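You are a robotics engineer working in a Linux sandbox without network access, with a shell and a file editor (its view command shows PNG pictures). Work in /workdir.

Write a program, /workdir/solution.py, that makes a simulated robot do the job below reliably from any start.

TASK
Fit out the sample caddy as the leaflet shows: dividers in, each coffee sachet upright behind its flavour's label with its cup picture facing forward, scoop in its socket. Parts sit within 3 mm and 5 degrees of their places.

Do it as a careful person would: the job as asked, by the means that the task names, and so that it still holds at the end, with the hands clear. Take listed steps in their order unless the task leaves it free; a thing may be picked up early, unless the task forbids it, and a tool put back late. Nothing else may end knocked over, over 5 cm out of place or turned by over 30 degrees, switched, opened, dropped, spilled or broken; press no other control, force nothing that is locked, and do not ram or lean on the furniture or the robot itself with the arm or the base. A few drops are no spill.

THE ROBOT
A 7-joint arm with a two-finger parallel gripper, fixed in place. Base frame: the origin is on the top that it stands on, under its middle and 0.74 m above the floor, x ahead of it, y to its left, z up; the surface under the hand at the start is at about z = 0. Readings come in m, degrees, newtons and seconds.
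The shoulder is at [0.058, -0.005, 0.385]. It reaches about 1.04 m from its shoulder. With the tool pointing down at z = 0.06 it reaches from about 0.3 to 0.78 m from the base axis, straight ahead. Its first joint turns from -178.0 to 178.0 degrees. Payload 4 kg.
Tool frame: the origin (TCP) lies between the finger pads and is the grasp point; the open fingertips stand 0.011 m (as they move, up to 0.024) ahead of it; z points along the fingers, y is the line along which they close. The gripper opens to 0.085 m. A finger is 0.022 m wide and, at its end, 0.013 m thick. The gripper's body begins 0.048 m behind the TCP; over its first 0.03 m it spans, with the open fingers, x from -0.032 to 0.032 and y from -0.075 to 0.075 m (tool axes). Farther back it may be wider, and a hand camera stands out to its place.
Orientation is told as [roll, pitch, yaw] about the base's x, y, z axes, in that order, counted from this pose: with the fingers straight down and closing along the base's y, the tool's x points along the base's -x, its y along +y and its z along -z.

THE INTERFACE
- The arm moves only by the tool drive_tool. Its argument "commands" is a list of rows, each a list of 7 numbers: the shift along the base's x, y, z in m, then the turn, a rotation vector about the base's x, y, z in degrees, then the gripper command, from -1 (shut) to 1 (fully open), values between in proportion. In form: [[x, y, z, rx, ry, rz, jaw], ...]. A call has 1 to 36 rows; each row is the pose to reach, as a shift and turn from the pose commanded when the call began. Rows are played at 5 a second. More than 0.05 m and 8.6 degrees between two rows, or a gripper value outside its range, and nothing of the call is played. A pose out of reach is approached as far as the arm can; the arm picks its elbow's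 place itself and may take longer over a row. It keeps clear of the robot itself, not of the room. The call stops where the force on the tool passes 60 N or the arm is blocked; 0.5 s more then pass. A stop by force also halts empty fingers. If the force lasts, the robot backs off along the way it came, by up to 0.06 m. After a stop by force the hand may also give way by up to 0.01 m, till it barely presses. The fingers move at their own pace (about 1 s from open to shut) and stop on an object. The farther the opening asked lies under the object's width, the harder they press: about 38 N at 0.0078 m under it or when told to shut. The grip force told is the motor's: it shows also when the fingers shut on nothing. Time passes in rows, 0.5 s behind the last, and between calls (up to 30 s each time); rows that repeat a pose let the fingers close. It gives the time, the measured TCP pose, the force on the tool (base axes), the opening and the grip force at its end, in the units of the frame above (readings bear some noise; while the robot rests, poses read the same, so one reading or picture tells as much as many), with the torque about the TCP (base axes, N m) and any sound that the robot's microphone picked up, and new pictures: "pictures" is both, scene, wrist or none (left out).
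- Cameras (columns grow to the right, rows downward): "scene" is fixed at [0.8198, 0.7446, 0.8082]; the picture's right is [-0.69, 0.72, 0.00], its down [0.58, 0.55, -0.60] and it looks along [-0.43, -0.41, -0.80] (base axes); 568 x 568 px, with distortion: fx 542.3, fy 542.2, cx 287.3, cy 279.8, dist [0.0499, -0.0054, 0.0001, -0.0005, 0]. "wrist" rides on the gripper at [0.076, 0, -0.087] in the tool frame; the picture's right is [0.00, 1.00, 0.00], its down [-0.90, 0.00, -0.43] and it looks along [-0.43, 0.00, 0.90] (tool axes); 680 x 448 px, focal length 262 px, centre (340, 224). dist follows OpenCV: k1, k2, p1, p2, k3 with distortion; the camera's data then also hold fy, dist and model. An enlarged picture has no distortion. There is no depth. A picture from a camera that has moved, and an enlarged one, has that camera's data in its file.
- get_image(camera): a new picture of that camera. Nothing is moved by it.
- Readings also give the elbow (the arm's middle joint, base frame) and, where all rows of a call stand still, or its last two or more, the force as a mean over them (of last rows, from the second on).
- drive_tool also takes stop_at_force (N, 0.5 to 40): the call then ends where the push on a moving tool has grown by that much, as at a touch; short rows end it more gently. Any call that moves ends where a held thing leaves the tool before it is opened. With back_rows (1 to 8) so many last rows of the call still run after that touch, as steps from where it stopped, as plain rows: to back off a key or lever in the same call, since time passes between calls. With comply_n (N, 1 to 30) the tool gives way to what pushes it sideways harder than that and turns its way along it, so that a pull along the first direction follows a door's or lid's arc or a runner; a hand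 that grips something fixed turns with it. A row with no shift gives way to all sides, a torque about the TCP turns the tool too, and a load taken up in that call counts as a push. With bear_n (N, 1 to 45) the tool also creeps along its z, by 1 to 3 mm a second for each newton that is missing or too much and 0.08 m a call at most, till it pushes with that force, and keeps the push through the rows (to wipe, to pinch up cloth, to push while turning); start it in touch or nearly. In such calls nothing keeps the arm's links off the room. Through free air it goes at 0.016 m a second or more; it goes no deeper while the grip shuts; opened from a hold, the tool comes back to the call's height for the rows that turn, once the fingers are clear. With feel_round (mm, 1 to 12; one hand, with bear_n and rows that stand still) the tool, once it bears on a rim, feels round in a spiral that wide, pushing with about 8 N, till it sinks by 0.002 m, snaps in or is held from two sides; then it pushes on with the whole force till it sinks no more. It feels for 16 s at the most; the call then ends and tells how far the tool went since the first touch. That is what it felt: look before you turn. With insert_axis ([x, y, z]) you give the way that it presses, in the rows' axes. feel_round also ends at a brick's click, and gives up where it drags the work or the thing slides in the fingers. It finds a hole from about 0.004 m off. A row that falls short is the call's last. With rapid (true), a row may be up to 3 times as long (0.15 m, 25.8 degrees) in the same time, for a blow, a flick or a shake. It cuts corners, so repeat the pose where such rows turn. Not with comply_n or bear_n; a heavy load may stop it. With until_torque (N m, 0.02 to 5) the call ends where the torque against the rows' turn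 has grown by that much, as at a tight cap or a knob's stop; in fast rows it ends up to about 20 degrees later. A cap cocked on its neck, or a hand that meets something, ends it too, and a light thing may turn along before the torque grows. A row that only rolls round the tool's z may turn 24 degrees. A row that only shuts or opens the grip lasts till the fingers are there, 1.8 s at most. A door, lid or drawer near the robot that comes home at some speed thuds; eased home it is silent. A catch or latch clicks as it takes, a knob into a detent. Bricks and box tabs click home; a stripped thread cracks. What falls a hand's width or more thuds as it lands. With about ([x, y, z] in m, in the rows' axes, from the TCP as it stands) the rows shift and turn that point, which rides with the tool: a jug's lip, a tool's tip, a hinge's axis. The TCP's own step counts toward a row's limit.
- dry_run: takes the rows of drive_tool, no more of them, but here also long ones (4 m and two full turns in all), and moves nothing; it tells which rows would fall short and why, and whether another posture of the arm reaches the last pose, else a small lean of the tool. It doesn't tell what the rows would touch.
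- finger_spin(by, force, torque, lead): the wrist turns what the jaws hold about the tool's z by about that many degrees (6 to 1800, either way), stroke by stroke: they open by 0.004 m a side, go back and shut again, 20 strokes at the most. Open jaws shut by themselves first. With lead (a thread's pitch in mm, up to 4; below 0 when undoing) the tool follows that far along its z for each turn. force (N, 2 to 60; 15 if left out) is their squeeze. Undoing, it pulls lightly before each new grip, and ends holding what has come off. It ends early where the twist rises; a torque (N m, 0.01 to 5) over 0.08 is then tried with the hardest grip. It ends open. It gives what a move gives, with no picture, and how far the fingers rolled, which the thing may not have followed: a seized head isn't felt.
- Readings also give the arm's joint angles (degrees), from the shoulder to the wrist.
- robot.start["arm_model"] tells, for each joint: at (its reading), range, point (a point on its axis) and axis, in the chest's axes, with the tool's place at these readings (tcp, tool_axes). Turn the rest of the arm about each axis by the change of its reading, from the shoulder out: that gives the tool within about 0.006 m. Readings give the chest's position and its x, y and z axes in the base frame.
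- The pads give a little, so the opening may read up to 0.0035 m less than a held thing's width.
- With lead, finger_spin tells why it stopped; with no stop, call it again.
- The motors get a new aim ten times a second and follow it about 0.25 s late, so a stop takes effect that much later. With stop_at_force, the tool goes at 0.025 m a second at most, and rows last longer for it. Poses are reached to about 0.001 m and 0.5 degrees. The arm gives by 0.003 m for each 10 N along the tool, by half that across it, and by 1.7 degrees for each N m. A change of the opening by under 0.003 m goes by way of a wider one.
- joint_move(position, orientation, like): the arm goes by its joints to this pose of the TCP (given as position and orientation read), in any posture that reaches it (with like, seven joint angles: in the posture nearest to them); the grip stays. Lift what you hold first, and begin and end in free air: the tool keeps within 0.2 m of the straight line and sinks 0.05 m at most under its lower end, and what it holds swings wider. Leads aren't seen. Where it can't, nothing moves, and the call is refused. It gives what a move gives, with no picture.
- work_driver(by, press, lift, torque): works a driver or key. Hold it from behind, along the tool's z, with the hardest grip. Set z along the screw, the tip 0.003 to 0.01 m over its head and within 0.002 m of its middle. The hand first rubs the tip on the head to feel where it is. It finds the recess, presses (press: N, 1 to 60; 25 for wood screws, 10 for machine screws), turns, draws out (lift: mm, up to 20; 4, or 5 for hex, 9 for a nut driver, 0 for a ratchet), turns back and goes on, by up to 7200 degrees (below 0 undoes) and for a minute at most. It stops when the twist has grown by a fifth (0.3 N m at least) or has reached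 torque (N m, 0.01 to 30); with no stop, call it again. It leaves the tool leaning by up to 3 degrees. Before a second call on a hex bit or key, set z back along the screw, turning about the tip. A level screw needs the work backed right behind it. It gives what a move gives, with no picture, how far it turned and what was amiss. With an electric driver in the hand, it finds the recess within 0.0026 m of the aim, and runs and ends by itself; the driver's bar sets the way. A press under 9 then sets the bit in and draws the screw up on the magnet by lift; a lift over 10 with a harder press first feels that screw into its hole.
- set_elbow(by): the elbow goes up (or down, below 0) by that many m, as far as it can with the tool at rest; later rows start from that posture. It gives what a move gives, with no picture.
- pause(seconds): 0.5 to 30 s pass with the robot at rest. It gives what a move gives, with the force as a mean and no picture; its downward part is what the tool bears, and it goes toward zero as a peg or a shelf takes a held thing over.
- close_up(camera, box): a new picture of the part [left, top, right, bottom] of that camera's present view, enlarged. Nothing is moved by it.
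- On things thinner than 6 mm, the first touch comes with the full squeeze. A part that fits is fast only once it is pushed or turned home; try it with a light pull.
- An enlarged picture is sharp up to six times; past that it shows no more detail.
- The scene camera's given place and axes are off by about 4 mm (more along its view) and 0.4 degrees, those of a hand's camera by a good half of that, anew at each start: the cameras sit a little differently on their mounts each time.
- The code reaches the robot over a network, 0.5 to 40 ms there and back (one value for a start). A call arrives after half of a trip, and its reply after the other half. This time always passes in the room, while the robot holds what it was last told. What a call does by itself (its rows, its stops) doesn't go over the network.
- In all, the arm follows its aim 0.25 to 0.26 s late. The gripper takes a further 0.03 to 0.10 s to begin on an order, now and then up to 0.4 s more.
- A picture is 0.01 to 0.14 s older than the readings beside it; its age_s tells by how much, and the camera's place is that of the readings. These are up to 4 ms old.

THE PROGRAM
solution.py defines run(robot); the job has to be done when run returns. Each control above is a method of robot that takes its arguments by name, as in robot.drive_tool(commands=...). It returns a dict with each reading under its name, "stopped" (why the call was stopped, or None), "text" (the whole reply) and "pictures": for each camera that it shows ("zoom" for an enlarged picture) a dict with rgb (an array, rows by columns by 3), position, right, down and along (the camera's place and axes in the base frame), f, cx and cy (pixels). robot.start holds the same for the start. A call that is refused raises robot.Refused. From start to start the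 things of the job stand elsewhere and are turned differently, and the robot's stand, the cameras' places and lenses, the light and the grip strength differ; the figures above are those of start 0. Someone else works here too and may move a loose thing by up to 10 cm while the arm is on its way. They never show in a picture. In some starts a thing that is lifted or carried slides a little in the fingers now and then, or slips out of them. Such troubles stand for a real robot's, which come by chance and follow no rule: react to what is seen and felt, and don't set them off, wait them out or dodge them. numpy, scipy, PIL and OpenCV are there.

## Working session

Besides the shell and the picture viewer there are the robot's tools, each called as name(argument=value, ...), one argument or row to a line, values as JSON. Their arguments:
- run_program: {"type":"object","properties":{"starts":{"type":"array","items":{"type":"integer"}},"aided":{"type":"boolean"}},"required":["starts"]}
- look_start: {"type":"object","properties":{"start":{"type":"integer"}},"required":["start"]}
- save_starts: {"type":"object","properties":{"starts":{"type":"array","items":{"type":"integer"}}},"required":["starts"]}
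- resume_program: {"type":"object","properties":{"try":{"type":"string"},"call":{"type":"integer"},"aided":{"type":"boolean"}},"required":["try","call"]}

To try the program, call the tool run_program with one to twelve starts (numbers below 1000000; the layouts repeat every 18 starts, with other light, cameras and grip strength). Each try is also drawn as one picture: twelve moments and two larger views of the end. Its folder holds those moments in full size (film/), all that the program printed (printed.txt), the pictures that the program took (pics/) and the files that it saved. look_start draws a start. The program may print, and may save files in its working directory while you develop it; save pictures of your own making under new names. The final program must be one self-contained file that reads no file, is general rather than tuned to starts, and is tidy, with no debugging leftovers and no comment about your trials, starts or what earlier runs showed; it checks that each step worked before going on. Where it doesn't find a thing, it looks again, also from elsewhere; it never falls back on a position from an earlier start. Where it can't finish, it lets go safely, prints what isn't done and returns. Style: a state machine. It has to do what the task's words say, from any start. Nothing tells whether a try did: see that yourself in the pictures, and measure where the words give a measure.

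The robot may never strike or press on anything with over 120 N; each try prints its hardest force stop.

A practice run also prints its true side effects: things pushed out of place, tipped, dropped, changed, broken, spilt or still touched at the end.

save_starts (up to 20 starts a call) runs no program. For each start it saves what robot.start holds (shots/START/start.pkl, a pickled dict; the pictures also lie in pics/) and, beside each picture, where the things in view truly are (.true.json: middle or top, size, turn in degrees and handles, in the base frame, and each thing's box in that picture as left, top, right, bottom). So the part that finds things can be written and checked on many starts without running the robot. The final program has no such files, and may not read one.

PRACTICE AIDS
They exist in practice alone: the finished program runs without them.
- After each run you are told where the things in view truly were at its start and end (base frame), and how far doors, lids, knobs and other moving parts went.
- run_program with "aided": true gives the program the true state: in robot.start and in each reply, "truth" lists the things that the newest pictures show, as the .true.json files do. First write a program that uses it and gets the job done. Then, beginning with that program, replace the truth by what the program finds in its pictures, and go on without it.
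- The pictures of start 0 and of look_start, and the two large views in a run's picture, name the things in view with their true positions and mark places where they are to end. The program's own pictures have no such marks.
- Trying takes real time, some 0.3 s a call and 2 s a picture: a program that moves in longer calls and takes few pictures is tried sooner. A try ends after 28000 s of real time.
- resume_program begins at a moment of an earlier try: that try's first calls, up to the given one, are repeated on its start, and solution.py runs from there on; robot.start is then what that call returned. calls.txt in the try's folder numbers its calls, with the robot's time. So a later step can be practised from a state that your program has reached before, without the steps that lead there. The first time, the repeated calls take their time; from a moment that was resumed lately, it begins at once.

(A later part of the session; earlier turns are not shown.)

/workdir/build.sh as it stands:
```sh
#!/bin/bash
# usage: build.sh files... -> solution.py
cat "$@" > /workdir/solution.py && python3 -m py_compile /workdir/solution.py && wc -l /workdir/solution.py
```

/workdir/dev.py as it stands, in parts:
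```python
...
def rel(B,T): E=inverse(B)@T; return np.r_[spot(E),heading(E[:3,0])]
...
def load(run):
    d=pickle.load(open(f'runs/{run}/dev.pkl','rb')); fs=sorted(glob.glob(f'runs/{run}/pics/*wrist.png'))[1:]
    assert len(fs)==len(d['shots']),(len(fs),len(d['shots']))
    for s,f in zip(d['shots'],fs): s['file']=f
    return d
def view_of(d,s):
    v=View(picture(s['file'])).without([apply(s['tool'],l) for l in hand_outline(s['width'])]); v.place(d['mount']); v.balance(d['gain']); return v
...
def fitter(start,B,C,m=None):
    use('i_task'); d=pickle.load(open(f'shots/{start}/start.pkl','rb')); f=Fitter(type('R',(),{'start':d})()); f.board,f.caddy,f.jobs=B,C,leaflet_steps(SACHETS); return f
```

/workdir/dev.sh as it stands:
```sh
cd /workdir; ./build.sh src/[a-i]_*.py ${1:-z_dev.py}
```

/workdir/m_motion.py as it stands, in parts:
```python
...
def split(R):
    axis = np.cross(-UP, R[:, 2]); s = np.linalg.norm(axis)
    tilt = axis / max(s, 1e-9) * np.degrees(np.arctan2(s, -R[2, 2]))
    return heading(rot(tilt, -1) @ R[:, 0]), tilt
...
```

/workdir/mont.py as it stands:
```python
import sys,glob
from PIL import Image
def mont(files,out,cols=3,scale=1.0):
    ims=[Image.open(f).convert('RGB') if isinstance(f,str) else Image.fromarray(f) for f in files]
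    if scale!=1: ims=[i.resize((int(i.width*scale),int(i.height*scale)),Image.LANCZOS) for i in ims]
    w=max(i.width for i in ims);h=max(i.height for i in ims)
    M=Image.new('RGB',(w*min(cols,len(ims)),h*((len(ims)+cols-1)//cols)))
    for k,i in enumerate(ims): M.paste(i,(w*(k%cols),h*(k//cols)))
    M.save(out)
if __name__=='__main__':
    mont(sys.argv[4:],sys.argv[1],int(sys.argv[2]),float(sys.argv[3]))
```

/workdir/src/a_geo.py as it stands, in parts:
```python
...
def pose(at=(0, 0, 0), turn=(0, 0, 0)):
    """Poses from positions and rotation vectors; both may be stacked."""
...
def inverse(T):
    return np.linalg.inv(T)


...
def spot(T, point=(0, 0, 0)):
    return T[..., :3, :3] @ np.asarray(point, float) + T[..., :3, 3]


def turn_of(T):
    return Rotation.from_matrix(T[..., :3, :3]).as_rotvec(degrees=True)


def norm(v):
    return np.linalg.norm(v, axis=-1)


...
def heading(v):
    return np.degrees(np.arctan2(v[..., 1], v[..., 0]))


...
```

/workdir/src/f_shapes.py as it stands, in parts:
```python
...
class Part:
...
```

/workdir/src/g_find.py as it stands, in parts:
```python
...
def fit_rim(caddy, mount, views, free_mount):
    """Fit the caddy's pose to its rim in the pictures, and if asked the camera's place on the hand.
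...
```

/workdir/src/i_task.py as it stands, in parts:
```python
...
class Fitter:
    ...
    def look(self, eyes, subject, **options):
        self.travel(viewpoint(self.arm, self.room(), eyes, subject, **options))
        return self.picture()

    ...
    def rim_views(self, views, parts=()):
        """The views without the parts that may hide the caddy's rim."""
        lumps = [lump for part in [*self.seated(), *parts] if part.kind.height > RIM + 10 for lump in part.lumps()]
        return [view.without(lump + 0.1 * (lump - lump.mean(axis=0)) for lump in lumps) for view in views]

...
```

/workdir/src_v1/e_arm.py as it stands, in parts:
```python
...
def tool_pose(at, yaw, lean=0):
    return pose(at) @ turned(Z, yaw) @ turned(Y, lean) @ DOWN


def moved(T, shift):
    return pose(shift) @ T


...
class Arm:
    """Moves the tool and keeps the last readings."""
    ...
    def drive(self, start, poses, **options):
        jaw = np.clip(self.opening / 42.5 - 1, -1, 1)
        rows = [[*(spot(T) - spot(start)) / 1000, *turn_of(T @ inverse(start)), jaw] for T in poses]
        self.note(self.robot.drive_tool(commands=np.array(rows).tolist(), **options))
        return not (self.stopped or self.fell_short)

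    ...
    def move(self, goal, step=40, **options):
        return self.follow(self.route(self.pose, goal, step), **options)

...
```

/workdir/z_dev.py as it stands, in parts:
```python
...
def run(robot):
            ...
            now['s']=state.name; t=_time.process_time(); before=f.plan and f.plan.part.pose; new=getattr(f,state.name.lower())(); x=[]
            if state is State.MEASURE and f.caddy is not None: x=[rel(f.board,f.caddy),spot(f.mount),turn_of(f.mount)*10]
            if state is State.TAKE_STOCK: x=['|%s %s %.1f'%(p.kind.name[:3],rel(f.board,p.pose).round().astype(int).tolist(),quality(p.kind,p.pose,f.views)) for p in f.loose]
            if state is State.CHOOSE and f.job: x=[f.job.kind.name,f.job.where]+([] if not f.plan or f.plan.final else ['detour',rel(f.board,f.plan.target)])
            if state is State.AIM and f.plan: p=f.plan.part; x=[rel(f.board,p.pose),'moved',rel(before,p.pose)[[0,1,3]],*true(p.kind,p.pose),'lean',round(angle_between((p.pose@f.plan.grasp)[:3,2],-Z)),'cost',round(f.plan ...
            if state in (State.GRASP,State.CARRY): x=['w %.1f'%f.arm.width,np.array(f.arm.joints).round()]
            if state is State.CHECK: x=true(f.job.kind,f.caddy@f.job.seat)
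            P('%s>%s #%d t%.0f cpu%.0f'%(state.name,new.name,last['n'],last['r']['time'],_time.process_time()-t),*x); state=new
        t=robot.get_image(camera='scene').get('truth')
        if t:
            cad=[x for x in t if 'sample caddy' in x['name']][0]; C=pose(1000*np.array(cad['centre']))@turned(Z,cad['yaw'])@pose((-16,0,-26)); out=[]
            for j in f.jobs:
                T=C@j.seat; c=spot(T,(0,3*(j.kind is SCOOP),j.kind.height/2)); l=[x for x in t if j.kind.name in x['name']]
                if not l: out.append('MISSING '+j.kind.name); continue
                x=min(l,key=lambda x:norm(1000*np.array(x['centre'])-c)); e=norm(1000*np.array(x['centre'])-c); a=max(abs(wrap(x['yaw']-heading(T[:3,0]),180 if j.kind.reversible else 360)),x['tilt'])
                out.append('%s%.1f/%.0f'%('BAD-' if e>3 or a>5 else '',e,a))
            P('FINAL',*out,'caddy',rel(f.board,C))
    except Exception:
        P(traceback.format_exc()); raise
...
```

```bash
cd /workdir && python3 - <<'E'
s=open('z_dev.py').read()
s=s.replace("""        t=robot.get_image(camera='scene').get('truth')
        if t:
""","""        if 'truth' in robot.start and f.jobs:
            now['s']='END'; f.look([spot(f.caddy,(0,-60,300))],[spot(f.caddy,(0,0,50))]); t=last['truth']+robot.get_image(camera='scene')['truth']
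""")
open('z_dev.py','w').write(s)
E
bash dev.sh
```

```text
1351 /workdir/solution.py
```

run_program(
  starts=[38,39,40,42,43,44,45,46,49,51,52,53],
  aided=true,
)

```text
start 38: the program ran to its end; ended at 846 s after 324 calls; force stops 0; side effects: none; picture: runs/016_start38/film.png
truly, at the start (base frame, m): long divider middle [0.295, 0.44, 0.036], turned 90.0 degrees; long divider middle [0.245, 0.44, 0.036], turned 90.0 degrees; short divider middle [0.43, 0.135, 0.036], turned -180.0 degrees; short divider middle [0.29, 0.135, 0.036], turned -180.0 degrees; medium roast sachet middle [0.25, 0.235, 0.058], turned 90.0 degrees; medium roast sachet middle [0.415, 0.655, 0.058], turned 90.0 degrees; medium roast sachet middle [0.415, 0.235, 0.058], turned -90.0 degrees; chocolate sachet middle [0.47, 0.235, 0.058], turned 90.0 degrees; chocolate sachet middle [0.36, 0.655, 0.058], turned -90.0 degrees; chocolate sachet middle [0.305, 0.235, 0.058], turned 90.0 degrees; vanilla nut sachet middle [0.36, 0.235, 0.058], turned 90.0 degrees; vanilla nut sachet middle [0.305, 0.655, 0.058], turned 90.0 degrees; vanilla nut sachet middle [0.47, 0.655, 0.058], turned 90.0 degrees; coffee scoop middle [0.407, 0.75, 0.063], turned 90.0 degrees; caddy leaflet middle [-0.002, 0.546, 0.133], turned 95.0 degrees; caddy board middle [0.36, 0.44, 0.019], turned 90.0 degrees
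truly, at the end (base frame, m): long divider middle [0.422, 0.435, 0.042], turned 90.0 degrees; long divider middle [0.448, 0.435, 0.042], turned 90.0 degrees; short divider middle [0.435, 0.473, 0.042], turned -180.0 degrees; short divider middle [0.435, 0.397, 0.042], turned -179.0 degrees; medium roast sachet middle [0.435, 0.359, 0.064], turned 90.0 degrees; medium roast sachet middle [0.463, 0.358, 0.064], turned 90.0 degrees; medium roast sachet middle [0.409, 0.359, 0.064], turned 90.0 degrees; chocolate sachet middle [0.409, 0.435, 0.064], turned 90.0 degrees; chocolate sachet middle [0.463, 0.436, 0.064], turned 90.0 degrees; chocolate sachet middle [0.436, 0.435, 0.064], turned 90.0 degrees; vanilla nut sachet middle [0.435, 0.511, 0.064], turned 90.0 degrees; vanilla nut sachet middle [0.41, 0.512, 0.064], turned 90.0 degrees; vanilla nut sachet middle [0.461, 0.511, 0.064], turned 90.0 degrees; coffee scoop middle [0.431, 0.572, 0.069], turned 91.0 degrees; sample caddy middle [0.435, 0.45, 0.034], turned 90.0 degrees; caddy board middle [0.36, 0.44, 0.019], turned 90.0 degrees

start 39: the program ran to its end; ended at 820 s after 301 calls; force stops 0; side effects: none; picture: runs/016_start39/film.png
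truly, at the start (base frame, m): long divider middle [0.41, 0.295, 0.036], turned -180.0 degrees; long divider middle [0.41, 0.245, 0.036], turned -180.0 degrees; short divider middle [0.715, 0.43, 0.036], turned -90.0 degrees; short divider middle [0.715, 0.29, 0.036], turned -90.0 degrees; medium roast sachet middle [0.615, 0.25, 0.058], turned 180.0 degrees; medium roast sachet middle [0.195, 0.415, 0.058], turned 180.0 degrees; medium roast sachet middle [0.615, 0.415, 0.058], turned 0.0 degrees; chocolate sachet middle [0.615, 0.47, 0.058], turned 180.0 degrees; chocolate sachet middle [0.195, 0.36, 0.058], turned 0.0 degrees; chocolate sachet middle [0.615, 0.305, 0.058], turned 180.0 degrees; vanilla nut sachet middle [0.615, 0.36, 0.058], turned 180.0 degrees; vanilla nut sachet middle [0.195, 0.305, 0.058], turned 180.0 degrees; vanilla nut sachet middle [0.195, 0.47, 0.058], turned 180.0 degrees; coffee scoop middle [0.1, 0.407, 0.063], turned -180.0 degrees; caddy leaflet middle [0.473, 0.03, 0.133], turned 171.0 degrees; caddy board middle [0.41, 0.36, 0.019], turned -180.0 degrees
truly, at the end (base frame, m): long divider middle [0.416, 0.421, 0.042], turned -180.0 degrees; long divider middle [0.415, 0.447, 0.042], turned -180.0 degrees; short divider middle [0.378, 0.433, 0.042], turned 90.0 degrees; short divider middle [0.453, 0.434, 0.042], turned -90.0 degrees; medium roast sachet middle [0.491, 0.434, 0.064], turned 180.0 degrees; medium roast sachet middle [0.491, 0.407, 0.064], turned -180.0 degrees; medium roast sachet middle [0.493, 0.46, 0.064], turned 180.0 degrees; chocolate sachet middle [0.416, 0.432, 0.064], turned -180.0 degrees; chocolate sachet middle [0.417, 0.46, 0.064], turned -180.0 degrees; chocolate sachet middle [0.414, 0.408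, 0.064], turned -180.0 degrees; vanilla nut sachet middle [0.339, 0.407, 0.064], turned -180.0 degrees; vanilla nut sachet middle [0.339, 0.46, 0.064], turned 180.0 degrees; vanilla nut sachet middle [0.339, 0.433, 0.064], turned 180.0 degrees; coffee scoop middle [0.278, 0.43, 0.069], turned -180.0 degrees; sample caddy middle [0.399, 0.434, 0.034], turned -180.0 degrees; caddy board middle [0.41, 0.36, 0.019], turned -180.0 degrees

start 40: the program ran to its end; ended at 844 s after 323 calls; force stops 0; side effects: none; picture: runs/016_start40/film.png
truly, at the start (base frame, m): long divider middle [0.36, 0.295, 0.036], turned 180.0 degrees; long divider middle [0.36, 0.245, 0.036], turned 180.0 degrees; short divider middle [0.665, 0.43, 0.036], turned -90.0 degrees; short divider middle [0.665, 0.29, 0.036], turned -90.0 degrees; medium roast sachet middle [0.565, 0.25, 0.058], turned 180.0 degrees; medium roast sachet middle [0.145, 0.415, 0.058], turned 180.0 degrees; medium roast sachet middle [0.565, 0.415, 0.058], turned 0.0 degrees; chocolate sachet middle [0.565, 0.47, 0.058], turned 180.0 degrees; chocolate sachet middle [0.145, 0.36, 0.058], turned 0.0 degrees; chocolate sachet middle [0.565, 0.305, 0.058], turned 180.0 degrees; vanilla nut sachet middle [0.565, 0.36, 0.058], turned 180.0 degrees; vanilla nut sachet middle [0.145, 0.305, 0.058], turned 180.0 degrees; vanilla nut sachet middle [0.145, 0.47, 0.058], turned 180.0 degrees; coffee scoop middle [0.05, 0.407, 0.063], turned 180.0 degrees; burp cloth middle [-0.123, 0.392, 0.019]; sample caddy middle [0.349, 0.435, 0.034], turned 180.0 degrees
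truly, at the end (base frame, m): long divider middle [0.365, 0.422, 0.042], turned 180.0 degrees; long divider middle [0.365, 0.448, 0.042], turned 180.0 degrees; short divider middle [0.327, 0.434, 0.042], turned 92.0 degrees; short divider middle [0.403, 0.434, 0.042], turned -89.0 degrees; medium roast sachet middle [0.441, 0.435, 0.064], turned 180.0 degrees; medium roast sachet middle [0.443, 0.409, 0.064], turned -180.0 degrees; medium roast sachet middle [0.439, 0.462, 0.064], turned -180.0 degrees; chocolate sachet middle [0.365, 0.436, 0.064], turned -180.0 degrees; chocolate sachet middle [0.364, 0.462, 0.064], turned -180.0 degrees; chocolate sachet middle [0.365, 0.409, 0.064], turned -180.0 degrees; vanilla nut sachet middle [0.29, 0.41, 0.064], turned 180.0 degrees; vanilla nut sachet middle [0.288, 0.46, 0.064], turned -180.0 degrees; vanilla nut sachet middle [0.29, 0.435, 0.064], turned 180.0 degrees; coffee scoop middle [0.229, 0.431, 0.069], turned 180.0 degrees; sample caddy middle [0.35, 0.434, 0.034], turned -180.0 degrees; caddy board middle [0.36, 0.36, 0.019], turned 180.0 degrees

start 42: the program ran to its end; ended at 833 s after 314 calls; force stops 0; side effects: none; picture: runs/016_start42/film.png
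truly, at the start (base frame, m): long divider middle [0.36, 0.295, 0.036], turned -180.0 degrees; long divider middle [0.36, 0.245, 0.036], turned -180.0 degrees; short divider middle [0.665, 0.43, 0.036], turned -90.0 degrees; short divider middle [0.665, 0.29, 0.036], turned -90.0 degrees; medium roast sachet middle [0.565, 0.25, 0.058], turned 180.0 degrees; medium roast sachet middle [0.145, 0.415, 0.058], turned 180.0 degrees; medium roast sachet middle [0.565, 0.415, 0.058], turned 0.0 degrees; chocolate sachet middle [0.565, 0.47, 0.058], turned 180.0 degrees; chocolate sachet middle [0.145, 0.36, 0.058], turned 0.0 degrees; chocolate sachet middle [0.565, 0.305, 0.058], turned 180.0 degrees; vanilla nut sachet middle [0.565, 0.36, 0.058], turned 180.0 degrees; vanilla nut sachet middle [0.145, 0.305, 0.058], turned 180.0 degrees; vanilla nut sachet middle [0.145, 0.47, 0.058], turned 180.0 degrees; coffee scoop middle [0.05, 0.407, 0.063], turned -180.0 degrees; sample caddy middle [0.349, 0.435, 0.034], turned -180.0 degrees; caddy board middle [0.36, 0.36, 0.019], turned -180.0 degrees
truly, at the end (base frame, m): long divider middle [0.366, 0.42, 0.042], turned -180.0 degrees; long divider middle [0.366, 0.447, 0.042], turned -180.0 degrees; short divider middle [0.328, 0.433, 0.042], turned 90.0 degrees; short divider middle [0.403, 0.434, 0.042], turned -90.0 degrees; medium roast sachet middle [0.441, 0.433, 0.064], turned -180.0 degrees; medium roast sachet middle [0.441, 0.407, 0.064], turned 180.0 degrees; medium roast sachet middle [0.441, 0.461, 0.064], turned -180.0 degrees; chocolate sachet middle [0.366, 0.459, 0.064], turned -180.0 degrees; chocolate sachet middle [0.365, 0.432, 0.064], turned 180.0 degrees; chocolate sachet middle [0.364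, 0.407, 0.064], turned -180.0 degrees; vanilla nut sachet middle [0.291, 0.408, 0.064], turned -179.0 degrees; vanilla nut sachet middle [0.289, 0.459, 0.064], turned 180.0 degrees; vanilla nut sachet middle [0.289, 0.434, 0.064], turned -180.0 degrees; coffee scoop middle [0.229, 0.43, 0.069], turned 180.0 degrees; sample caddy middle [0.35, 0.434, 0.034], turned -180.0 degrees; caddy board middle [0.36, 0.359, 0.019], turned -180.0 degrees

start 43: the simulator could not run this start; take another

start 44: the simulator could not run this start; take another

start 45: the program did not end by itself; ended at 24 s after 17 calls; force stops 0; side effects: none; picture: runs/016_start45/film.png
truly, at the start (base frame, m): long divider middle [0.36, 0.295, 0.036], turned 180.0 degrees; long divider middle [0.36, 0.245, 0.036], turned 180.0 degrees; short divider middle [0.665, 0.43, 0.036], turned -90.0 degrees; short divider middle [0.665, 0.29, 0.036], turned -90.0 degrees; medium roast sachet middle [0.565, 0.25, 0.058], turned 180.0 degrees; medium roast sachet middle [0.145, 0.415, 0.058], turned 180.0 degrees; medium roast sachet middle [0.565, 0.415, 0.058], turned 0.0 degrees; chocolate sachet middle [0.565, 0.47, 0.058], turned 180.0 degrees; chocolate sachet middle [0.145, 0.36, 0.058], turned 0.0 degrees; chocolate sachet middle [0.565, 0.305, 0.058], turned 180.0 degrees; vanilla nut sachet middle [0.565, 0.36, 0.058], turned 180.0 degrees; vanilla nut sachet middle [0.145, 0.305, 0.058], turned 180.0 degrees; vanilla nut sachet middle [0.145, 0.47, 0.058], turned 180.0 degrees; coffee scoop middle [0.05, 0.407, 0.063], turned 180.0 degrees; caddy leaflet middle [0.469, 0.012, 0.133], turned 169.0 degrees; caddy board middle [0.36, 0.36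, 0.019], turned 180.0 degrees
truly, at the end (base frame, m): long divider middle [0.36, 0.295, 0.036], turned 180.0 degrees; long divider middle [0.36, 0.245, 0.036], turned 180.0 degrees; short divider middle [0.665, 0.43, 0.036], turned -90.0 degrees; short divider middle [0.665, 0.29, 0.036], turned -90.0 degrees; medium roast sachet middle [0.565, 0.25, 0.058], turned 180.0 degrees; medium roast sachet middle [0.145, 0.415, 0.058], turned 180.0 degrees; medium roast sachet middle [0.565, 0.415, 0.058], turned 0.0 degrees; chocolate sachet middle [0.565, 0.47, 0.058], turned 180.0 degrees; chocolate sachet middle [0.145, 0.36, 0.058], turned 0.0 degrees; chocolate sachet middle [0.565, 0.305, 0.058], turned 180.0 degrees; vanilla nut sachet middle [0.565, 0.36, 0.058], turned 180.0 degrees; vanilla nut sachet middle [0.145, 0.305, 0.058], turned 180.0 degrees; vanilla nut sachet middle [0.145, 0.47, 0.058], turned 180.0 degrees; coffee scoop middle [0.05, 0.407, 0.063], turned 180.0 degrees; caddy board middle [0.36, 0.36, 0.019], turned 180.0 degrees; caddy leaflet middle [0.469, 0.012, 0.133], turned 169.0 degrees

start 46: the simulator could not run this start; take another

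start 49: the simulator could not run this start; take another

start 51: the simulator could not run this start; take another

start 52: the program did not end by itself; ended at 25 s after 17 calls; force stops 0; side effects: none; picture: runs/016_start52/film.png
truly, at the start (base frame, m): long divider middle [0.295, 0.44, 0.036], turned 90.0 degrees; long divider middle [0.245, 0.44, 0.036], turned 90.0 degrees; short divider middle [0.43, 0.135, 0.036], turned -180.0 degrees; short divider middle [0.29, 0.135, 0.036], turned -180.0 degrees; medium roast sachet middle [0.25, 0.235, 0.058], turned 90.0 degrees; medium roast sachet middle [0.415, 0.655, 0.058], turned 90.0 degrees; medium roast sachet middle [0.415, 0.235, 0.058], turned -90.0 degrees; chocolate sachet middle [0.47, 0.235, 0.058], turned 90.0 degrees; chocolate sachet middle [0.36, 0.655, 0.058], turned -90.0 degrees; chocolate sachet middle [0.305, 0.235, 0.058], turned 90.0 degrees; vanilla nut sachet middle [0.36, 0.235, 0.058], turned 90.0 degrees; vanilla nut sachet middle [0.305, 0.655, 0.058], turned 90.0 degrees; vanilla nut sachet middle [0.47, 0.655, 0.058], turned 90.0 degrees; coffee scoop middle [0.407, 0.75, 0.063], turned 90.0 degrees; sample caddy middle [0.435, 0.451, 0.034], turned 90.0 degrees; caddy board middle [0.36, 0.44, 0.019], turned 90.0 degrees
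truly, at the end (base frame, m): long divider middle [0.295, 0.44, 0.036], turned 90.0 degrees; long divider middle [0.245, 0.44, 0.036], turned 90.0 degrees; short divider middle [0.43, 0.135, 0.036], turned -180.0 degrees; short divider middle [0.29, 0.135, 0.036], turned -180.0 degrees; medium roast sachet middle [0.25, 0.235, 0.058], turned 90.0 degrees; medium roast sachet middle [0.415, 0.655, 0.058], turned 90.0 degrees; medium roast sachet middle [0.415, 0.235, 0.058], turned -90.0 degrees; chocolate sachet middle [0.47, 0.235, 0.058], turned 90.0 degrees; chocolate sachet middle [0.36, 0.655, 0.058], turned -90.0 degrees; chocolate sachet middle [0.305, 0.235, 0.058], turned 90.0 degrees; vanilla nut sachet middle [0.36, 0.235, 0.058], turned 90.0 degrees; vanilla nut sachet middle [0.305, 0.655, 0.058], turned 90.0 degrees; vanilla nut sachet middle [0.47, 0.655, 0.058], turned 90.0 degrees; coffee scoop middle [0.407, 0.75, 0.063], turned 90.0 degrees; sample caddy middle [0.435, 0.451, 0.034], turned 90.0 degrees; caddy board middle [0.36, 0.44, 0.019], turned 90.0 degrees

start 53: the program ran to its end; ended at 1851 s after 554 calls; force stops 0; side effects: none; picture: runs/016_start53/film.png
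truly, at the start (base frame, m): long divider middle [0.295, 0.44, 0.036], turned 90.0 degrees; long divider middle [0.245, 0.44, 0.036], turned 90.0 degrees; short divider middle [0.43, 0.135, 0.036], turned -180.0 degrees; short divider middle [0.29, 0.135, 0.036], turned -180.0 degrees; medium roast sachet middle [0.25, 0.235, 0.058], turned 90.0 degrees; medium roast sachet middle [0.415, 0.655, 0.058], turned 90.0 degrees; medium roast sachet middle [0.415, 0.235, 0.058], turned -90.0 degrees; chocolate sachet middle [0.47, 0.235, 0.058], turned 90.0 degrees; chocolate sachet middle [0.36, 0.655, 0.058], turned -90.0 degrees; chocolate sachet middle [0.305, 0.235, 0.058], turned 90.0 degrees; vanilla nut sachet middle [0.36, 0.235, 0.058], turned 90.0 degrees; vanilla nut sachet middle [0.305, 0.655, 0.058], turned 90.0 degrees; vanilla nut sachet middle [0.47, 0.655, 0.058], turned 90.0 degrees; coffee scoop middle [0.407, 0.75, 0.063], turned 90.0 degrees; caddy leaflet middle [0.071, 0.519, 0.133], turned 87.0 degrees; caddy board middle [0.36, 0.44, 0.019], turned 90.0 degrees
truly, at the end (base frame, m): long divider middle [0.421, 0.437, 0.042], turned 90.0 degrees; long divider middle [0.448, 0.436, 0.042], turned 90.0 degrees; short divider middle [0.43, 0.135, 0.036], turned -180.0 degrees; short divider middle [0.29, 0.135, 0.036], turned -180.0 degrees; medium roast sachet middle [0.25, 0.235, 0.058], turned 90.0 degrees; medium roast sachet middle [0.407, 0.361, 0.064], turned 90.0 degrees; medium roast sachet middle [0.415, 0.235, 0.058], turned -90.0 degrees; chocolate sachet middle [0.47, 0.235, 0.058], turned 90.0 degrees; chocolate sachet middle [0.407, 0.435, 0.064], turned 90.0 degrees; chocolate sachet middle [0.305, 0.235, 0.058], turned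 90.0 degrees; vanilla nut sachet middle [0.36, 0.235, 0.058], turned 90.0 degrees; vanilla nut sachet middle [0.408, 0.512, 0.064], turned 90.0 degrees; vanilla nut sachet middle [0.436, 0.512, 0.064], turned 90.0 degrees; coffee scoop middle [0.407, 0.75, 0.063], turned 90.0 degrees; sample caddy middle [0.434, 0.452, 0.034], turned 90.0 degrees; caddy board middle [0.36, 0.44, 0.019], turned 90.0 degrees
```

```bash
cd /workdir; free -m; cat /sys/fs/cgroup/memory.max /sys/fs/cgroup/memory.peak /sys/fs/cgroup/memory.events 2>/dev/null; ls runs | tail -12; for s in 45 52; do cat runs/016_start$s/printed.txt runs/016_start$s/log.txt; done; grep -h FINAL runs/016*/log.txt; cat runs/016_start53/printed.txt;  grep -v "low\|RELEASE>\|INSERT>REL\|CARRY>INS\|SURVEY>MEAS" runs/016_start53/log.txt | cut -c1-420 | head -70
```

```text
               total        used        free      shared  buff/cache   available
Mem:            3987         346        3691          13         146        3640
Swap:              0           0           0
016_start38
016_start39
016_start40
016_start42
016_start43
016_start44
016_start45
016_start46
016_start49
016_start51
016_start52
016_start53
LOCATE>SURVEY #0 t0 cpu3
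SURVEY>MEASURE #17 t24 cpu1
LOCATE>SURVEY #0 t0 cpu3
SURVEY>MEASURE #17 t25 cpu1
FINAL 1.0/0 1.0/0 1.0/1 1.0/0 1.0/0 1.0/0 2.2/0 1.0/0 1.4/0 1.0/0 2.0/0 2.8/0 1.0/0 1.5/1 caddy [ -5.3 -72.2   0.   -0.1   0. ]
FINAL 1.0/0 0.0/0 0.0/0 1.4/0 1.0/0 1.0/0 1.0/0 0.0/0 2.2/0 1.0/0 2.0/0 2.0/0 0.0/0 1.1/0 caddy [ -7.2 -71.7   0.   -0.    0. ]
FINAL 1.4/0 1.4/0 1.0/1 1.0/2 1.4/0 1.4/0 2.0/0 1.4/0 2.2/0 1.0/0 BAD-3.6/0 2.8/0 2.0/0 0.5/0 caddy [ -5.9 -72.5   0.    0.2   0. ]
FINAL 1.0/0 0.0/0 1.0/0 1.0/0 1.4/0 2.2/0 1.0/1 1.4/0 2.2/0 1.0/0 1.4/0 1.0/0 1.4/0 1.1/0 caddy [ -6.1 -74.4   0.    0.1   0. ]
FINAL 1.0/0 1.0/0 BAD-263.1/0 BAD-339.1/0 1.4/0 1.4/0 0.0/0 BAD-27.0/0 BAD-27.0/0 2.0/0 BAD-53.0/0 BAD-53.0/0 BAD-24.0/0 BAD-178.7/0 caddy [-187.8  -74.4    0.    -0.1    0. ]
LOCATE>SURVEY #0 t0 cpu3
    ! drive_tool 12 None None time: 17.7
position: [0.4434, 0.782, 0.2269]
orientation: [0.2, 29.9, -96.6]
force: [0.5, 0.2, 0.3]
torque: [0.02, -0.02, 0.0]
width: 0.0851
finger_fo [ 60.3  79.9  21.3   2.8 -33.4  70.1  25.4]
    ! drive_tool 13 None None time: 19.6
position: [0.4421, 0.7807, 0.2465]
orientation: [0.3, 30.2, -96.6]
force: [-0.1, 0.4, 0.5]
torque: [0.0, -0.06, -0.02]
width: 0.0851
finger [ 60.2  78.9  22.2   1.7 -34.1  71.8  24.7]
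    ! joint_move 14 None None  [ 75.5  43.6  18.5  54.9 -12.7  83.2  14.9]
    ! drive_tool 15 None None time: 25.2
position: [0.3635, 0.7382, 0.2806]
orientation: [-0.3, 16.8, -105.2]
force: [0.4, -1.1, 0.0]
torque: [-0.01, 0.0, 0.0]
width: 0.0851
finger [ 66.8  73.9  16.3   1.7 -18.9  87.9   8.3]
    ! drive_tool 17 None None time: 29.1
position: [0.3097, 0.8022, 0.2566]
orientation: [0.3, 23.2, -105.2]
force: [0.2, 0.1, -1.0]
torque: [0.0, 0.03, -0.01]
width: 0.0851
finger [ 72.8  76.6  23.9   1.7 -24.5  78.6   2.7]
    ! drive_tool 18 None None time: 30.5
position: [0.309, 0.7999, 0.2745]
orientation: [0.1, 23.5, -105.2]
force: [-1.3, 1.0, 0.0]
torque: [0.0, -0.01, 0.0]
width: 0.0851
finger_f [ 72.7  75.3  24.6   1.7 -25.4  79.7   2.8]
    ! joint_move 19 None None  [ 87.5  43.6  21.7  55.4 -14.9  83.1   5.3]
    ! drive_tool 20 None None time: 36.4
position: [0.2352, 0.8327, 0.2462]
orientation: [0.0, 24.8, -104.9]
force: [0.0, -0.4, 0.2]
torque: [0.01, 0.02, 0.02]
width: 0.0851
finger [ 78.9  77.9  20.8   1.6 -19.3  75.9  -3.3]
MEASURE>TAKE_STOCK #29 t55 cpu15 [-191.1  -79.8    0.     0.1    0. ] [ 0.1  0.9 -7.8] [-2.1  0.1  0.2]
TAKE_STOCK>CHOOSE #29 t55 cpu45 |van [28, 51, 0, 0, 0] 1.5 |cho [29, -4, 0, -180, 0] 1.3 |lon [-187, 61, 0, 0, 0] 1.3 |lon [-187, 111, 0, 0, 0] 1.3 |van [29, -114, 0, 1, 0] 1.2 |med [28, -59, 0, 1, 0] 1.0 |sco [123, -54, 0, -1, 0] 1.0
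CHOOSE>AIM #29 t55 cpu0 long divider back grooves
AIM>GRASP #31 t90 cpu1 [-187.7   60.4    0.     0.3    0. ] moved [-1.  -0.2  0.1] true-est [ 0.1 -0.4  0. ] -0.2 0 lean 0 cost 2
GRASP>CARRY #35 t102 cpu0 w 4.0 [66. 52.  6. 96. -8. 32. 35.]
CHECK>CHOOSE #50 t139 cpu0 true-est [0.8 0.7 0. ] -0.0 0
CHOOSE>AIM #50 t139 cpu0 long divider front grooves
AIM>GRASP #52 t143 cpu0 [-185.4  110.     0.     0.2    0. ] moved [ 1.2 -0.7  0. ] true-est [-2.3 -0.1  0. ] -0.1 0 lean 0 cost 2
GRASP>CARRY #56 t157 cpu0 w 4.0 [ 69.  50.   3. 100.  -4.  30.  27.]
CHECK>CHOOSE #74 t202 cpu0 true-est [-0.2 -0.3  0. ] -0.0 0
CHOOSE>SURVEY #74 t202 cpu0 short divider left slots
    ! drive_tool 80 None None time: 218.2
position: [0.4221, 0.7747, 0.2325]
orientation: [0.8, 26.0, -98.9]
force: [-0.5, 0.1, 0.6]
torque: [-0.02, -0.05, 0.0]
width: 0.0849
finge [ 62.3  79.2   7.9   2.  -15.7  74.   19.4]
    ! drive_tool 81 None None time: 220.6
position: [0.4198, 0.7726, 0.2565]
orientation: [1.0, 26.3, -98.9]
force: [-0.4, -0.4, 1.0]
torque: [-0.02, 0.0, 0.0]
width: 0.0849
finger [ 62.5  77.3  11.3   2.1 -18.8  75.5  19.1]
```

```bash
cd /workdir && for s in 38 40; do echo == $s; grep  "AIM>\|low\|CHECK>\|!\|MEASURE>" runs/016_start$s/log.txt | sed 's/cpu[0-9]*//; s/moved \[[^]]*\]//' | cut -c1-150; done
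```

```text
== 38
MEASURE>TAKE_STOCK #23 t38  [ -3.9 -72.6   0.   -0.1   0. ] [-0.2 -4.3 -2.5] [-1.5  0.3 -1.9]
AIM>GRASP #25 t72  [-0.1 67.1  0.   0.   0. ]  true-est [ 1.1  0.7 -0. ] -0.1 0 lean 0 cost 2
      low [ 0.5 -0.4 42.8] 
      low [ 1.1  1.1 43. ] 
      low [ 3.4  0.1 44.6] 
      low [-0.6  0.3 40. ] 
      low [ 0.5  2.4 44.3] 
      low [ 0.5 -1.8 42.4] 
      low [ 0.4  1.8 41.2] 
      low [-0.6 -1.8 43.9] 
      low [-1.7  1.6 43.5] 
      low [ 1.4  0.1 42.4] 
      low [ 4.4  0.6 41.6] 
      low [-2.8  1.  17.1] 
CHECK>CHOOSE #76 t209  true-est [-0.4  0.4  0. ] -0.0 0
AIM>GRASP #78 t214  [  2.6 117.    0.   -0.2   0. ]  true-est [-1.5  0.8  0. ] 0.1 0 lean 0 cost 2
      low [ 0.3 -0.1 -0.1] 
CHECK>CHOOSE #94 t256  true-est [-1.4  0.4  0. ] -0.0 0
AIM>GRASP #96 t263  [-303.4   73.2    0.   -90.5    0. ]  true-est [-0.2 -0.6  0. ] 0.4 0 lean 21 cost 13
      low [ 0.6 -0.2 14.1] 
CHECK>CHOOSE #114 t311  true-est [0.4 0.4 0. ] -0.0 0
AIM>GRASP #116 t319  [-304.   -67.3    0.   -90.1    0. ]  true-est [-0.6 -0.3  0. ] -0.0 0 lean 15 cost 14
      low [ 0.3 -1.1 15.2] 
CHECK>CHOOSE #134 t365  true-est [0.4 0.4 0. ] -0.0 0
AIM>GRASP #136 t373  [-203.5  -52.     0.   179.8    0. ]  true-est [ 0.7 -0.2 -0. ] 0.1 0 lean 9 cost 10
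      low [-0.5  0.4  0.4] 
CHECK>CHOOSE #153 t419  true-est [-0.3  0.5  0. ] -0.0 0
AIM>GRASP #155 t423  [-203.7 -107.2    0.     0.     0. ]  true-est [-0.6  0.4 -0. ] -0.1 0 lean 0 cost 2
      low [-1.3  0.  55.6] 
      low [ 0.3 -0.1  0.1] 
CHECK>CHOOSE #174 t469  true-est [-0.3  0.4  0. ] -0.0 0
AIM>GRASP #176 t474  [216.3  56.9   0.    0.    0. ]  true-est [-0.3  0.6 -0. ] -0.1 0 lean 6 cost 5
      low [ 0.8 -1.1  0.3] 
CHECK>CHOOSE #192 t513  true-est [ 0.7 -0.6  0. ] -0.0 0
AIM>GRASP #194 t518  [-203.3  112.7    0.    -0.1    0. ]  true-est [-0.7  0.4 -0. ] -0.0 0 lean 12 cost 12
      low [ 0.5  0.9 -0.2] 
CHECK>CHOOSE #210 t558  true-est [-0.4  0.5  0. ] -0.0 0
AIM>GRASP #212 t562  [-203.3   57.7    0.     0.1    0. ]  true-est [-0.7  0.5  0. ] -0.2 0 lean 9 cost 11
      low [-0.  -0.9  0.2] 
CHECK>CHOOSE #228 t603  true-est [-0.4 -0.6  0. ] -0.0 0
AIM>GRASP #230 t607  [-203.9    2.7    0.    -0.3    0. ]  true-est [-0.2  0.5  0. ] 0.2 0 lean 6 cost 9
      low [ 0.1 -0.1  0.2] 
CHECK>CHOOSE #246 t647  true-est [-0.4 -0.6  0. ] -0.0 0
AIM>GRASP #248 t651  [216.3 -52.6   0.   -0.    0. ]  true-est [-0.5  0.  -0. ] -0.1 0 lean 15 cost 15
      low [-0.8 -1.8  0.3] 
CHECK>CHOOSE #264 t691  true-est [-1.4 -1.5  0. ] -0.0 0
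AIM>GRASP #266 t696  [216.5   2.2  -0.  179.9   0. ]  true-est [ 0.7 -0.2  0. ] -0.1 0 lean 9 cost 39
      low [-1.  -1.3  0.7] 
CHECK>CHOOSE #283 t743  true-est [ 0.6 -1.6  0. ] -0.0 0
AIM>GRASP #285 t748  [ 216.2 -107.7    0.    -0.     0. ]  true-est [-0.5  0.1  0. ] -0.1 0 lean 21 cost 18
      low [ 0.5 -0.2 -0.2] 
CHECK>CHOOSE #301 t790  true-est [-0.4  0.4  0. ] -0.0 0
AIM>GRASP #303 t795  [311.1 -47.8   0.    0.1   0. ]  true-est [-0.3  0.1  0.5] -0.2 0 lean 30 cost 22
      low [0.1 0.2 0.3] 
CHECK>CHOOSE #320 t839  true-est [-0.4  1.3  0.5] 1.0 0
== 40
MEASURE>TAKE_STOCK #23 t38  [ -4.5 -74.2   0.    0.2   0. ] [-0.2  0.7 -1.5] [ 0.4 -0.2 -2.2]
AIM>GRASP #25 t72  [   0.6   65.6    0.  -180.     0. ]  true-est [ 0.9 -1.   0. ] 0.1 0 lean 15 cost 12
      low [ 0.6 -0.5 40.4] 
      low [ 0.2 -1.1 39.9] 
      low [ 1.3 -0.5 41.5] 
      low [-1.1 -0.3  0.7] 
CHECK>CHOOSE #50 t139  true-est [-0.4  0.7 -0. ] -0.0 0
AIM>GRASP #53 t150  [   1.3  116.3    0.  -179.9    0. ]  true-est [ 1.7 -0.2  0. ] 0.1 0 lean 15 cost 9
      low [ 0.8  0.8 42.4] 
      low [ 0.8 -0.1 42.1] 
      low [ 1.4  1.1 44. ] 
      low [-2.6  0.7 41.6] 
      low [ 0.2  2.5 44.8] 
      low [ 0.1 -1.  15.5] 
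CHECK>CHOOSE #86 t238  true-est [-2.4  0.7 -0. ] -0.0 0
AIM>GRASP #88 t243  [-304.8   70.7    0.   -90.3    0. ]  true-est [ 0.  -0.5 -0. ] 0.5 0 lean 0 cost 11
      low [ 1.  -1.3 42.5] 
      low [ 0.7  0.  37.6] 
      low [ 1.6 -0.5 50.7] 
      low [-0.4 -1.5 17.1] 
CHECK>CHOOSE #115 t312  true-est [ 0.7  1.4 -0. ] 1.0 0
AIM>GRASP #117 t319  [-304.5  -69.3   -0.   -89.9    0. ]  true-est [ 0.  -0.4  0. ] 0.0 0 lean 21 cost 17
      low [-0.6  0.5 15.2] 
CHECK>CHOOSE #137 t375  true-est [ 0.7  0.4 -0. ] 1.0 0
AIM>GRASP #139 t381  [215.6 -53.1  -0.    0.    0. ]  true-est [-0.6  0.2  0. ] 0.1 0 lean 0 cost 2
      low [-1.1  0.4 -0.1] 
CHECK>CHOOSE #155 t420  true-est [-2.4  0.7 -0. ] -0.0 0
AIM>GRASP #157 t424  [-204.6   56.     0.     0.2    0. ]  true-est [-0.6 -0.   0. ] -0.0 0 lean 0 cost 3
      low [ 0.2 -0.7  0.1] 
CHECK>CHOOSE #173 t466  true-est [-0.4 -0.3 -0. ] -0.0 0
AIM>GRASP #175 t470  [-204.3    0.5    0.     0.2    0. ]  true-est [-0.8  0.4  0. ] -0.0 0 lean 0 cost 2
      low [-0.1 -1.9  0.2] 
CHECK>CHOOSE #191 t510  true-est [-1.4 -1.3 -0. ] -1.0 0
AIM>GRASP #193 t515  [-204.7  110.6    0.     0.2    0. ]  true-est [-0.7  0.4 -0. ] -0.1 0 lean 0 cost 7
      low [ 0.8  0.5 -0.1] 
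CHECK>CHOOSE #209 t554  true-est [-0.4  0.7 -0. ] -1.0 0
AIM>GRASP #211 t558  [-203.9 -109.5    0.     0.2    0. ]  true-est [-1.   0.5 -0. ] -0.0 0 lean 3 cost 8
      low [ 0.6 -0.9  0.1] 
CHECK>CHOOSE #227 t597  true-est [-0.4 -0.3 -0. ] -0.0 0
AIM>GRASP #229 t602  [ 215.6 -108.3    0.     0.2    0. ]  true-est [-0.5  0.4  0. ] -0.0 0 lean 0 cost 8
      low [-0.4 -1.1  0.2] 
CHECK>CHOOSE #245 t641  true-est [-1.4 -0.3 -0. ] -1.0 0
AIM>GRASP #247 t646  [-204.   -53.9    0.  -179.7    0. ]  true-est [1.  0.1 0. ] -0.2 0 lean 0 cost 12
      low [ 0.8 -0.7  0.4] 
CHECK>CHOOSE #264 t693  true-est [ 1.6 -0.3 -0. ] -0.0 0
AIM>GRASP #266 t699  [ 215.6    1.7    0.  -179.8    0. ]  true-est [ 0.7 -0.4 -0. ] -0.0 0 lean 15 cost 17
      low [-0.4 -0.7  0.1] 
CHECK>CHOOSE #283 t746  true-est [ 0.6 -0.3 -0. ] -0.0 0
AIM>GRASP #285 t751  [215.4  56.7   0.    0.4   0. ]  true-est [-0.6  0.4 -0. ] -0.3 0 lean 21 cost 17
      low [1.  0.8 0.1] 
CHECK>CHOOSE #301 t793  true-est [ 0.6  0.7 -0. ] -0.0 0
AIM>GRASP #303 t798  [310.7 -48.    0.   -0.6   0. ]  true-est [-0.7  0.3  0.5] 0.7 0 lean 12 cost 8
      low [-0.4  0.3  0.1] 
CHECK>CHOOSE #319 t837  true-est [-1.4  1.7  0.5] -0.0 0
```

View /workdir/runs/016_start53/pics/000_scene.png

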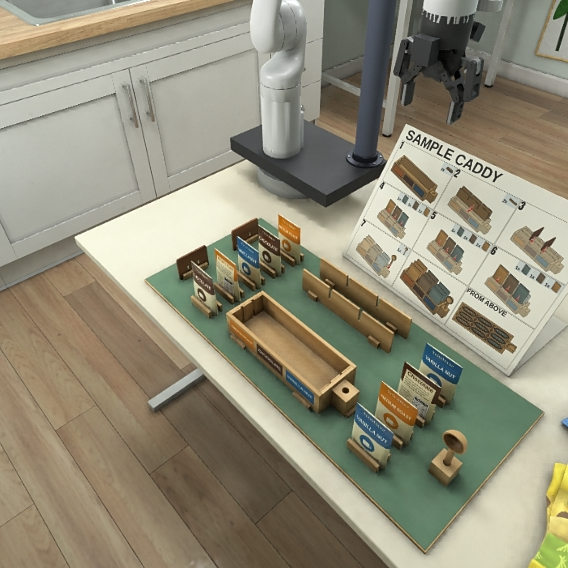

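```bash
cd /workdir && cat > /tmp/a.py <<'E'
exec(open('dev.py').read())
import resource
for run in ['016_start38','016_start40','016_start39','016_start42']:
    d=load(run); st=int(run.split('start')[1]); f=fitter(st%18,d['board'],d['caddy']); f.mount=d['mount']; print(run)
    out={}
    for s in d['shots']:
        if s['state'] in('INSERT','CHECK'):
            for j,dn in zip(f.jobs,s['done']): j.done=dn
            j=f.jobs[s['job']]; v=view_of(d,s); seat=d['caddy']@j.seat
            c,_,n=fit_rim(f.caddy,f.mount,f.rim_views([v],[Part(j.kind,seat)] if s['state']=='CHECK' else []),False)
            e=rel(d['caddy'],c@pose(spot(j.seat)))-np.r_[spot(j.seat),0]
            out.setdefault(s['job'],[]).append('%s %5.1f %5.1f %5.2f n%3d yaw%4.0f'%(s['state'][:3],e[0],e[1],e[3],n,heading((inverse(d['caddy'])@s['tool'])[:3,0])))
    for k,v in out.items(): print(k,' | '.join(v))
    if run=='016_start40': break
print(resource.getrusage(0).ru_maxrss/1000)
E
python3 /tmp/a.py
```

```text
<function run at 0x7fa993b23b00>
0 INS   0.2   0.2  0.03 n 91 yaw   0 | CHE  -0.7   0.2  0.05 n 99 yaw -90
1 INS  -0.2   0.3  0.09 n 91 yaw   0 | CHE  -0.5  -0.7  0.07 n 97 yaw -90
2 INS  -0.7  -0.6  0.04 n 92 yaw -90 | CHE  -0.8  -0.1  0.05 n 90 yaw -30
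3 INS  -0.6  -0.4  0.06 n 61 yaw -90 | CHE  -0.4  -0.2  0.06 n 90 yaw -30
4 INS  -0.0   0.1  0.07 n 57 yaw 180 | CHE  -0.4  -0.3  0.02 n109 yaw-120
5 INS  -0.7   0.1  0.07 n102 yaw 180 | CHE  -0.7  -0.2  0.01 n 75 yaw-120
6 INS  -0.0  -0.2  0.05 n 37 yaw  -0 | CHE  -0.4  -0.3  0.06 n 62 yaw -60
7 INS  -0.3   0.1  0.02 n 75 yaw   0 | CHE  -0.4  -0.1  0.07 n 20 yaw -60
8 INS   0.0  -0.1  0.01 n 92 yaw   0 | CHE  -0.3   0.0 -0.02 n 22 yaw -60
9 INS   0.0  -0.1  0.00 n 61 yaw  -0 | CHE  -0.4  -0.0 -0.01 n 17 yaw -60
10 INS  -0.7  -0.1  0.10 n 32 yaw  -0 | CHE  -0.5  -0.2  0.14 n 18 yaw  60
11 INS  -0.6  -0.2  0.10 n 36 yaw 180 | CHE  -0.5   0.0 -0.04 n  8 yaw-120
12 INS  -0.9   0.0  0.01 n 21 yaw-180 | CHE  -0.2  -0.1 -0.05 n  5 yaw-120
13 INS   0.0   0.0 -0.00 n  0 yaw-180 | CHE  -5.3  -0.0 -0.00 n  1 yaw -90
<function run at 0x7fa993845bc0>
0 INS  -0.3   0.3  0.08 n 77 yaw-180 | CHE  -0.0  -0.6  0.11 n 99 yaw -90
1 INS  -0.2  -0.3  0.08 n 80 yaw-180 | CHE  -0.8  -0.4 -0.13 n 97 yaw -90
2 INS  -0.8  -0.3 -0.09 n 81 yaw -90 | CHE  -0.7   0.5 -0.29 n 87 yaw -15
3 INS  -0.3  -0.2 -0.27 n 69 yaw -90 | CHE   0.1   0.0 -0.35 n 88 yaw -15
4 INS  -0.3   0.5 -0.33 n 87 yaw   0 | CHE  -0.2   0.5 -0.37 n 73 yaw -60
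5 INS  -0.1   0.1 -0.29 n109 yaw 180 | CHE  -0.1   0.1 -0.30 n 75 yaw-120
6 INS   0.2  -0.4 -0.28 n 73 yaw 180 | CHE   0.0  -0.4 -0.32 n 32 yaw-120
7 INS   0.0   0.4 -0.32 n 56 yaw 180 | CHE  -0.1   0.3 -0.26 n 28 yaw-120
8 INS  -0.0  -0.2 -0.30 n102 yaw-180 | CHE  -0.1   0.0 -0.23 n 21 yaw-120
9 INS  -0.1  -0.5 -0.30 n 81 yaw 180 | CHE  -0.3  -0.1 -0.08 n  9 yaw-120
10 INS  -0.1   0.2 -0.20 n 14 yaw 180 | CHE  -0.3   0.2 -0.12 n 17 yaw-120
11 INS  -0.1  -0.1 -0.29 n 27 yaw  -0 | CHE  -0.4   0.0 -0.04 n  8 yaw -60
12 INS  -0.3  -0.6 -0.29 n 21 yaw-180 | CHE  -0.1  -0.0 -0.03 n  5 yaw-120
13 INS  -0.0  -0.6 -0.16 n 21 yaw   0 | CHE   0.3   0.6 -0.01 n 34 yaw -45
<function run at 0x7fa9938477e0>
0 INS  -0.0   0.2  0.05 n 73 yaw 180 | CHE  -0.6   0.4 -0.08 n 99 yaw -90
1 INS  -0.0   0.3 -0.09 n 81 yaw-180 | CHE   0.3   0.5 -0.03 n 98 yaw -90
2 INS   0.3   1.2 -0.05 n117 yaw -90 | CHE  -0.2   0.7 -0.03 n 87 yaw -15
3 INS   0.2   0.7 -0.01 n 64 yaw -90 | CHE  -0.1   0.8 -0.03 n 88 yaw -15
4 INS   0.1   0.8 -0.05 n 87 yaw  -0 | CHE  -0.4   0.9 -0.01 n 72 yaw -60
5 INS   0.3   0.9  0.07 n106 yaw 180 | CHE   0.2   1.0 -0.05 n 73 yaw-120
6 INS   0.1   0.8  0.05 n 75 yaw 180 | CHE   0.4   1.0  0.02 n 26 yaw-120
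7 INS  -0.0   0.7  0.02 n 57 yaw 180 | CHE   0.0   1.0  0.04 n 61 yaw-120
8 INS   0.2   0.9  0.04 n 96 yaw-180 | CHE  -0.1   0.8  0.01 n 50 yaw-120
9 INS   0.4   0.9  0.02 n 83 yaw 180 | CHE   0.3   1.0  0.02 n 35 yaw-120
10 INS  -0.4   0.7 -0.01 n 28 yaw  -0 | CHE  -0.5  -0.0  0.03 n 16 yaw -60
11 INS   0.4   0.7  0.01 n 38 yaw 180 | CHE   0.5   0.0  0.02 n  8 yaw-120
12 INS   0.9   0.8 -0.03 n 23 yaw-180 | CHE   0.2  -0.3 -0.24 n  7 yaw-120
13 INS   0.8   1.3  0.00 n 21 yaw 180 | CHE  -0.0   1.6  0.03 n  7 yaw-135
<function run at 0x7fa9935a11c0>
0 INS   0.3  -0.3 -0.07 n 80 yaw 180 | CHE   0.3   0.5 -0.08 n 99 yaw -90
1 INS   0.6   0.2 -0.16 n 78 yaw 180 | CHE   0.2   0.2 -0.13 n 97 yaw -90
2 INS   0.2   0.0 -0.13 n 72 yaw -90 | CHE  -0.1   0.0 -0.14 n 88 yaw -15
3 INS   0.1   0.1 -0.12 n 66 yaw -90 | CHE   0.6   0.1 -0.12 n 86 yaw -15
4 INS   0.4   0.1 -0.05 n 81 yaw   0 | CHE   0.1   0.2 -0.10 n 73 yaw -60
5 INS   0.4   0.3 -0.03 n107 yaw 180 | CHE   0.5   0.6 -0.07 n 72 yaw-120
6 INS   0.4   0.4  0.02 n 76 yaw 180 | CHE   0.8   0.6 -0.04 n 29 yaw-120
7 INS  -0.0   0.0 -0.05 n 55 yaw 180 | CHE   0.4   0.0 -0.02 n 25 yaw-120
8 INS   0.0   0.1 -0.09 n 87 yaw   0 | CHE   0.1   0.1 -0.02 n 54 yaw -60
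9 INS   0.0   0.1 -0.03 n 54 yaw  -0 | CHE   0.2   0.0  0.00 n 14 yaw -60
10 INS  -0.0   0.0 -0.04 n 15 yaw 180 | CHE   0.6  -0.4  0.31 n 15 yaw-120
11 INS   0.9   0.2 -0.07 n 38 yaw 180 | CHE   0.2   0.0  0.02 n  5 yaw-120
12 INS   0.0  -0.0 -0.06 n 22 yaw-180 | CHE   0.8  -0.2 -0.18 n  7 yaw-120
13 INS  -0.0   1.2  0.11 n 19 yaw   0 | CHE   0.9   1.5  0.55 n  4 yaw -45
152.94
```

```bash
cd /workdir && cat > ex9.py <<'E'

def run(robot):
    np.set_printoptions(suppress=True, precision=2, linewidth=200)
    log=open('log.txt','w'); arm=Arm(robot); arm.opening=0
    def err(T):
        E=inverse(T)@arm.pose; return '%s'%(spot(arm.pose,(0,0,105))-spot(T,(0,0,105)))+'a%.2f'%norm(turn_of(E))
    for at,yaw,lean in (((430,430,300),90,0),((430,500,300),-90,15),((550,100,300),45,-20),((300,400,300),170,10)):
        T=tool_pose(at,yaw,lean); arm.move(T); print('arrive',err(T),file=log)
        out=[]
        for k in range(2): arm.drive(arm.pose,[arm.pose]*2); out.append(err(T))
        print(' wait',*out,file=log); out=[]
        for k in range(4): arm.move(T); out.append(err(T))
        print(' fix',*out,file=log); out=[]
        for h,step in ((13,8),(22,8),(48,2),(73,8),(89,3)):
            G=moved(T,-h*Z); arm.move(G,step,stop_at_force=3); out.append(err(G))
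        print(' down aimed',*out,file=log); out=[]
        arm.move(T); arm.move(T); arm.move(moved(T,-13*Z),8,stop_at_force=3); out=[err(moved(T,-13*Z))]
        for h,step in ((9,8),(26,2),(25,8),(16,3)):
            G=moved(arm.pose,-h*Z); arm.move(G,step,stop_at_force=3); out.append(err(moved(T,(G[2,3]-T[2,3])*Z)))
        print(' down blind',*out,file=log)
        arm.move(T)
E
./build.sh src/[a-e]_*.py ex9.py
```

```text
443 /workdir/solution.py
```

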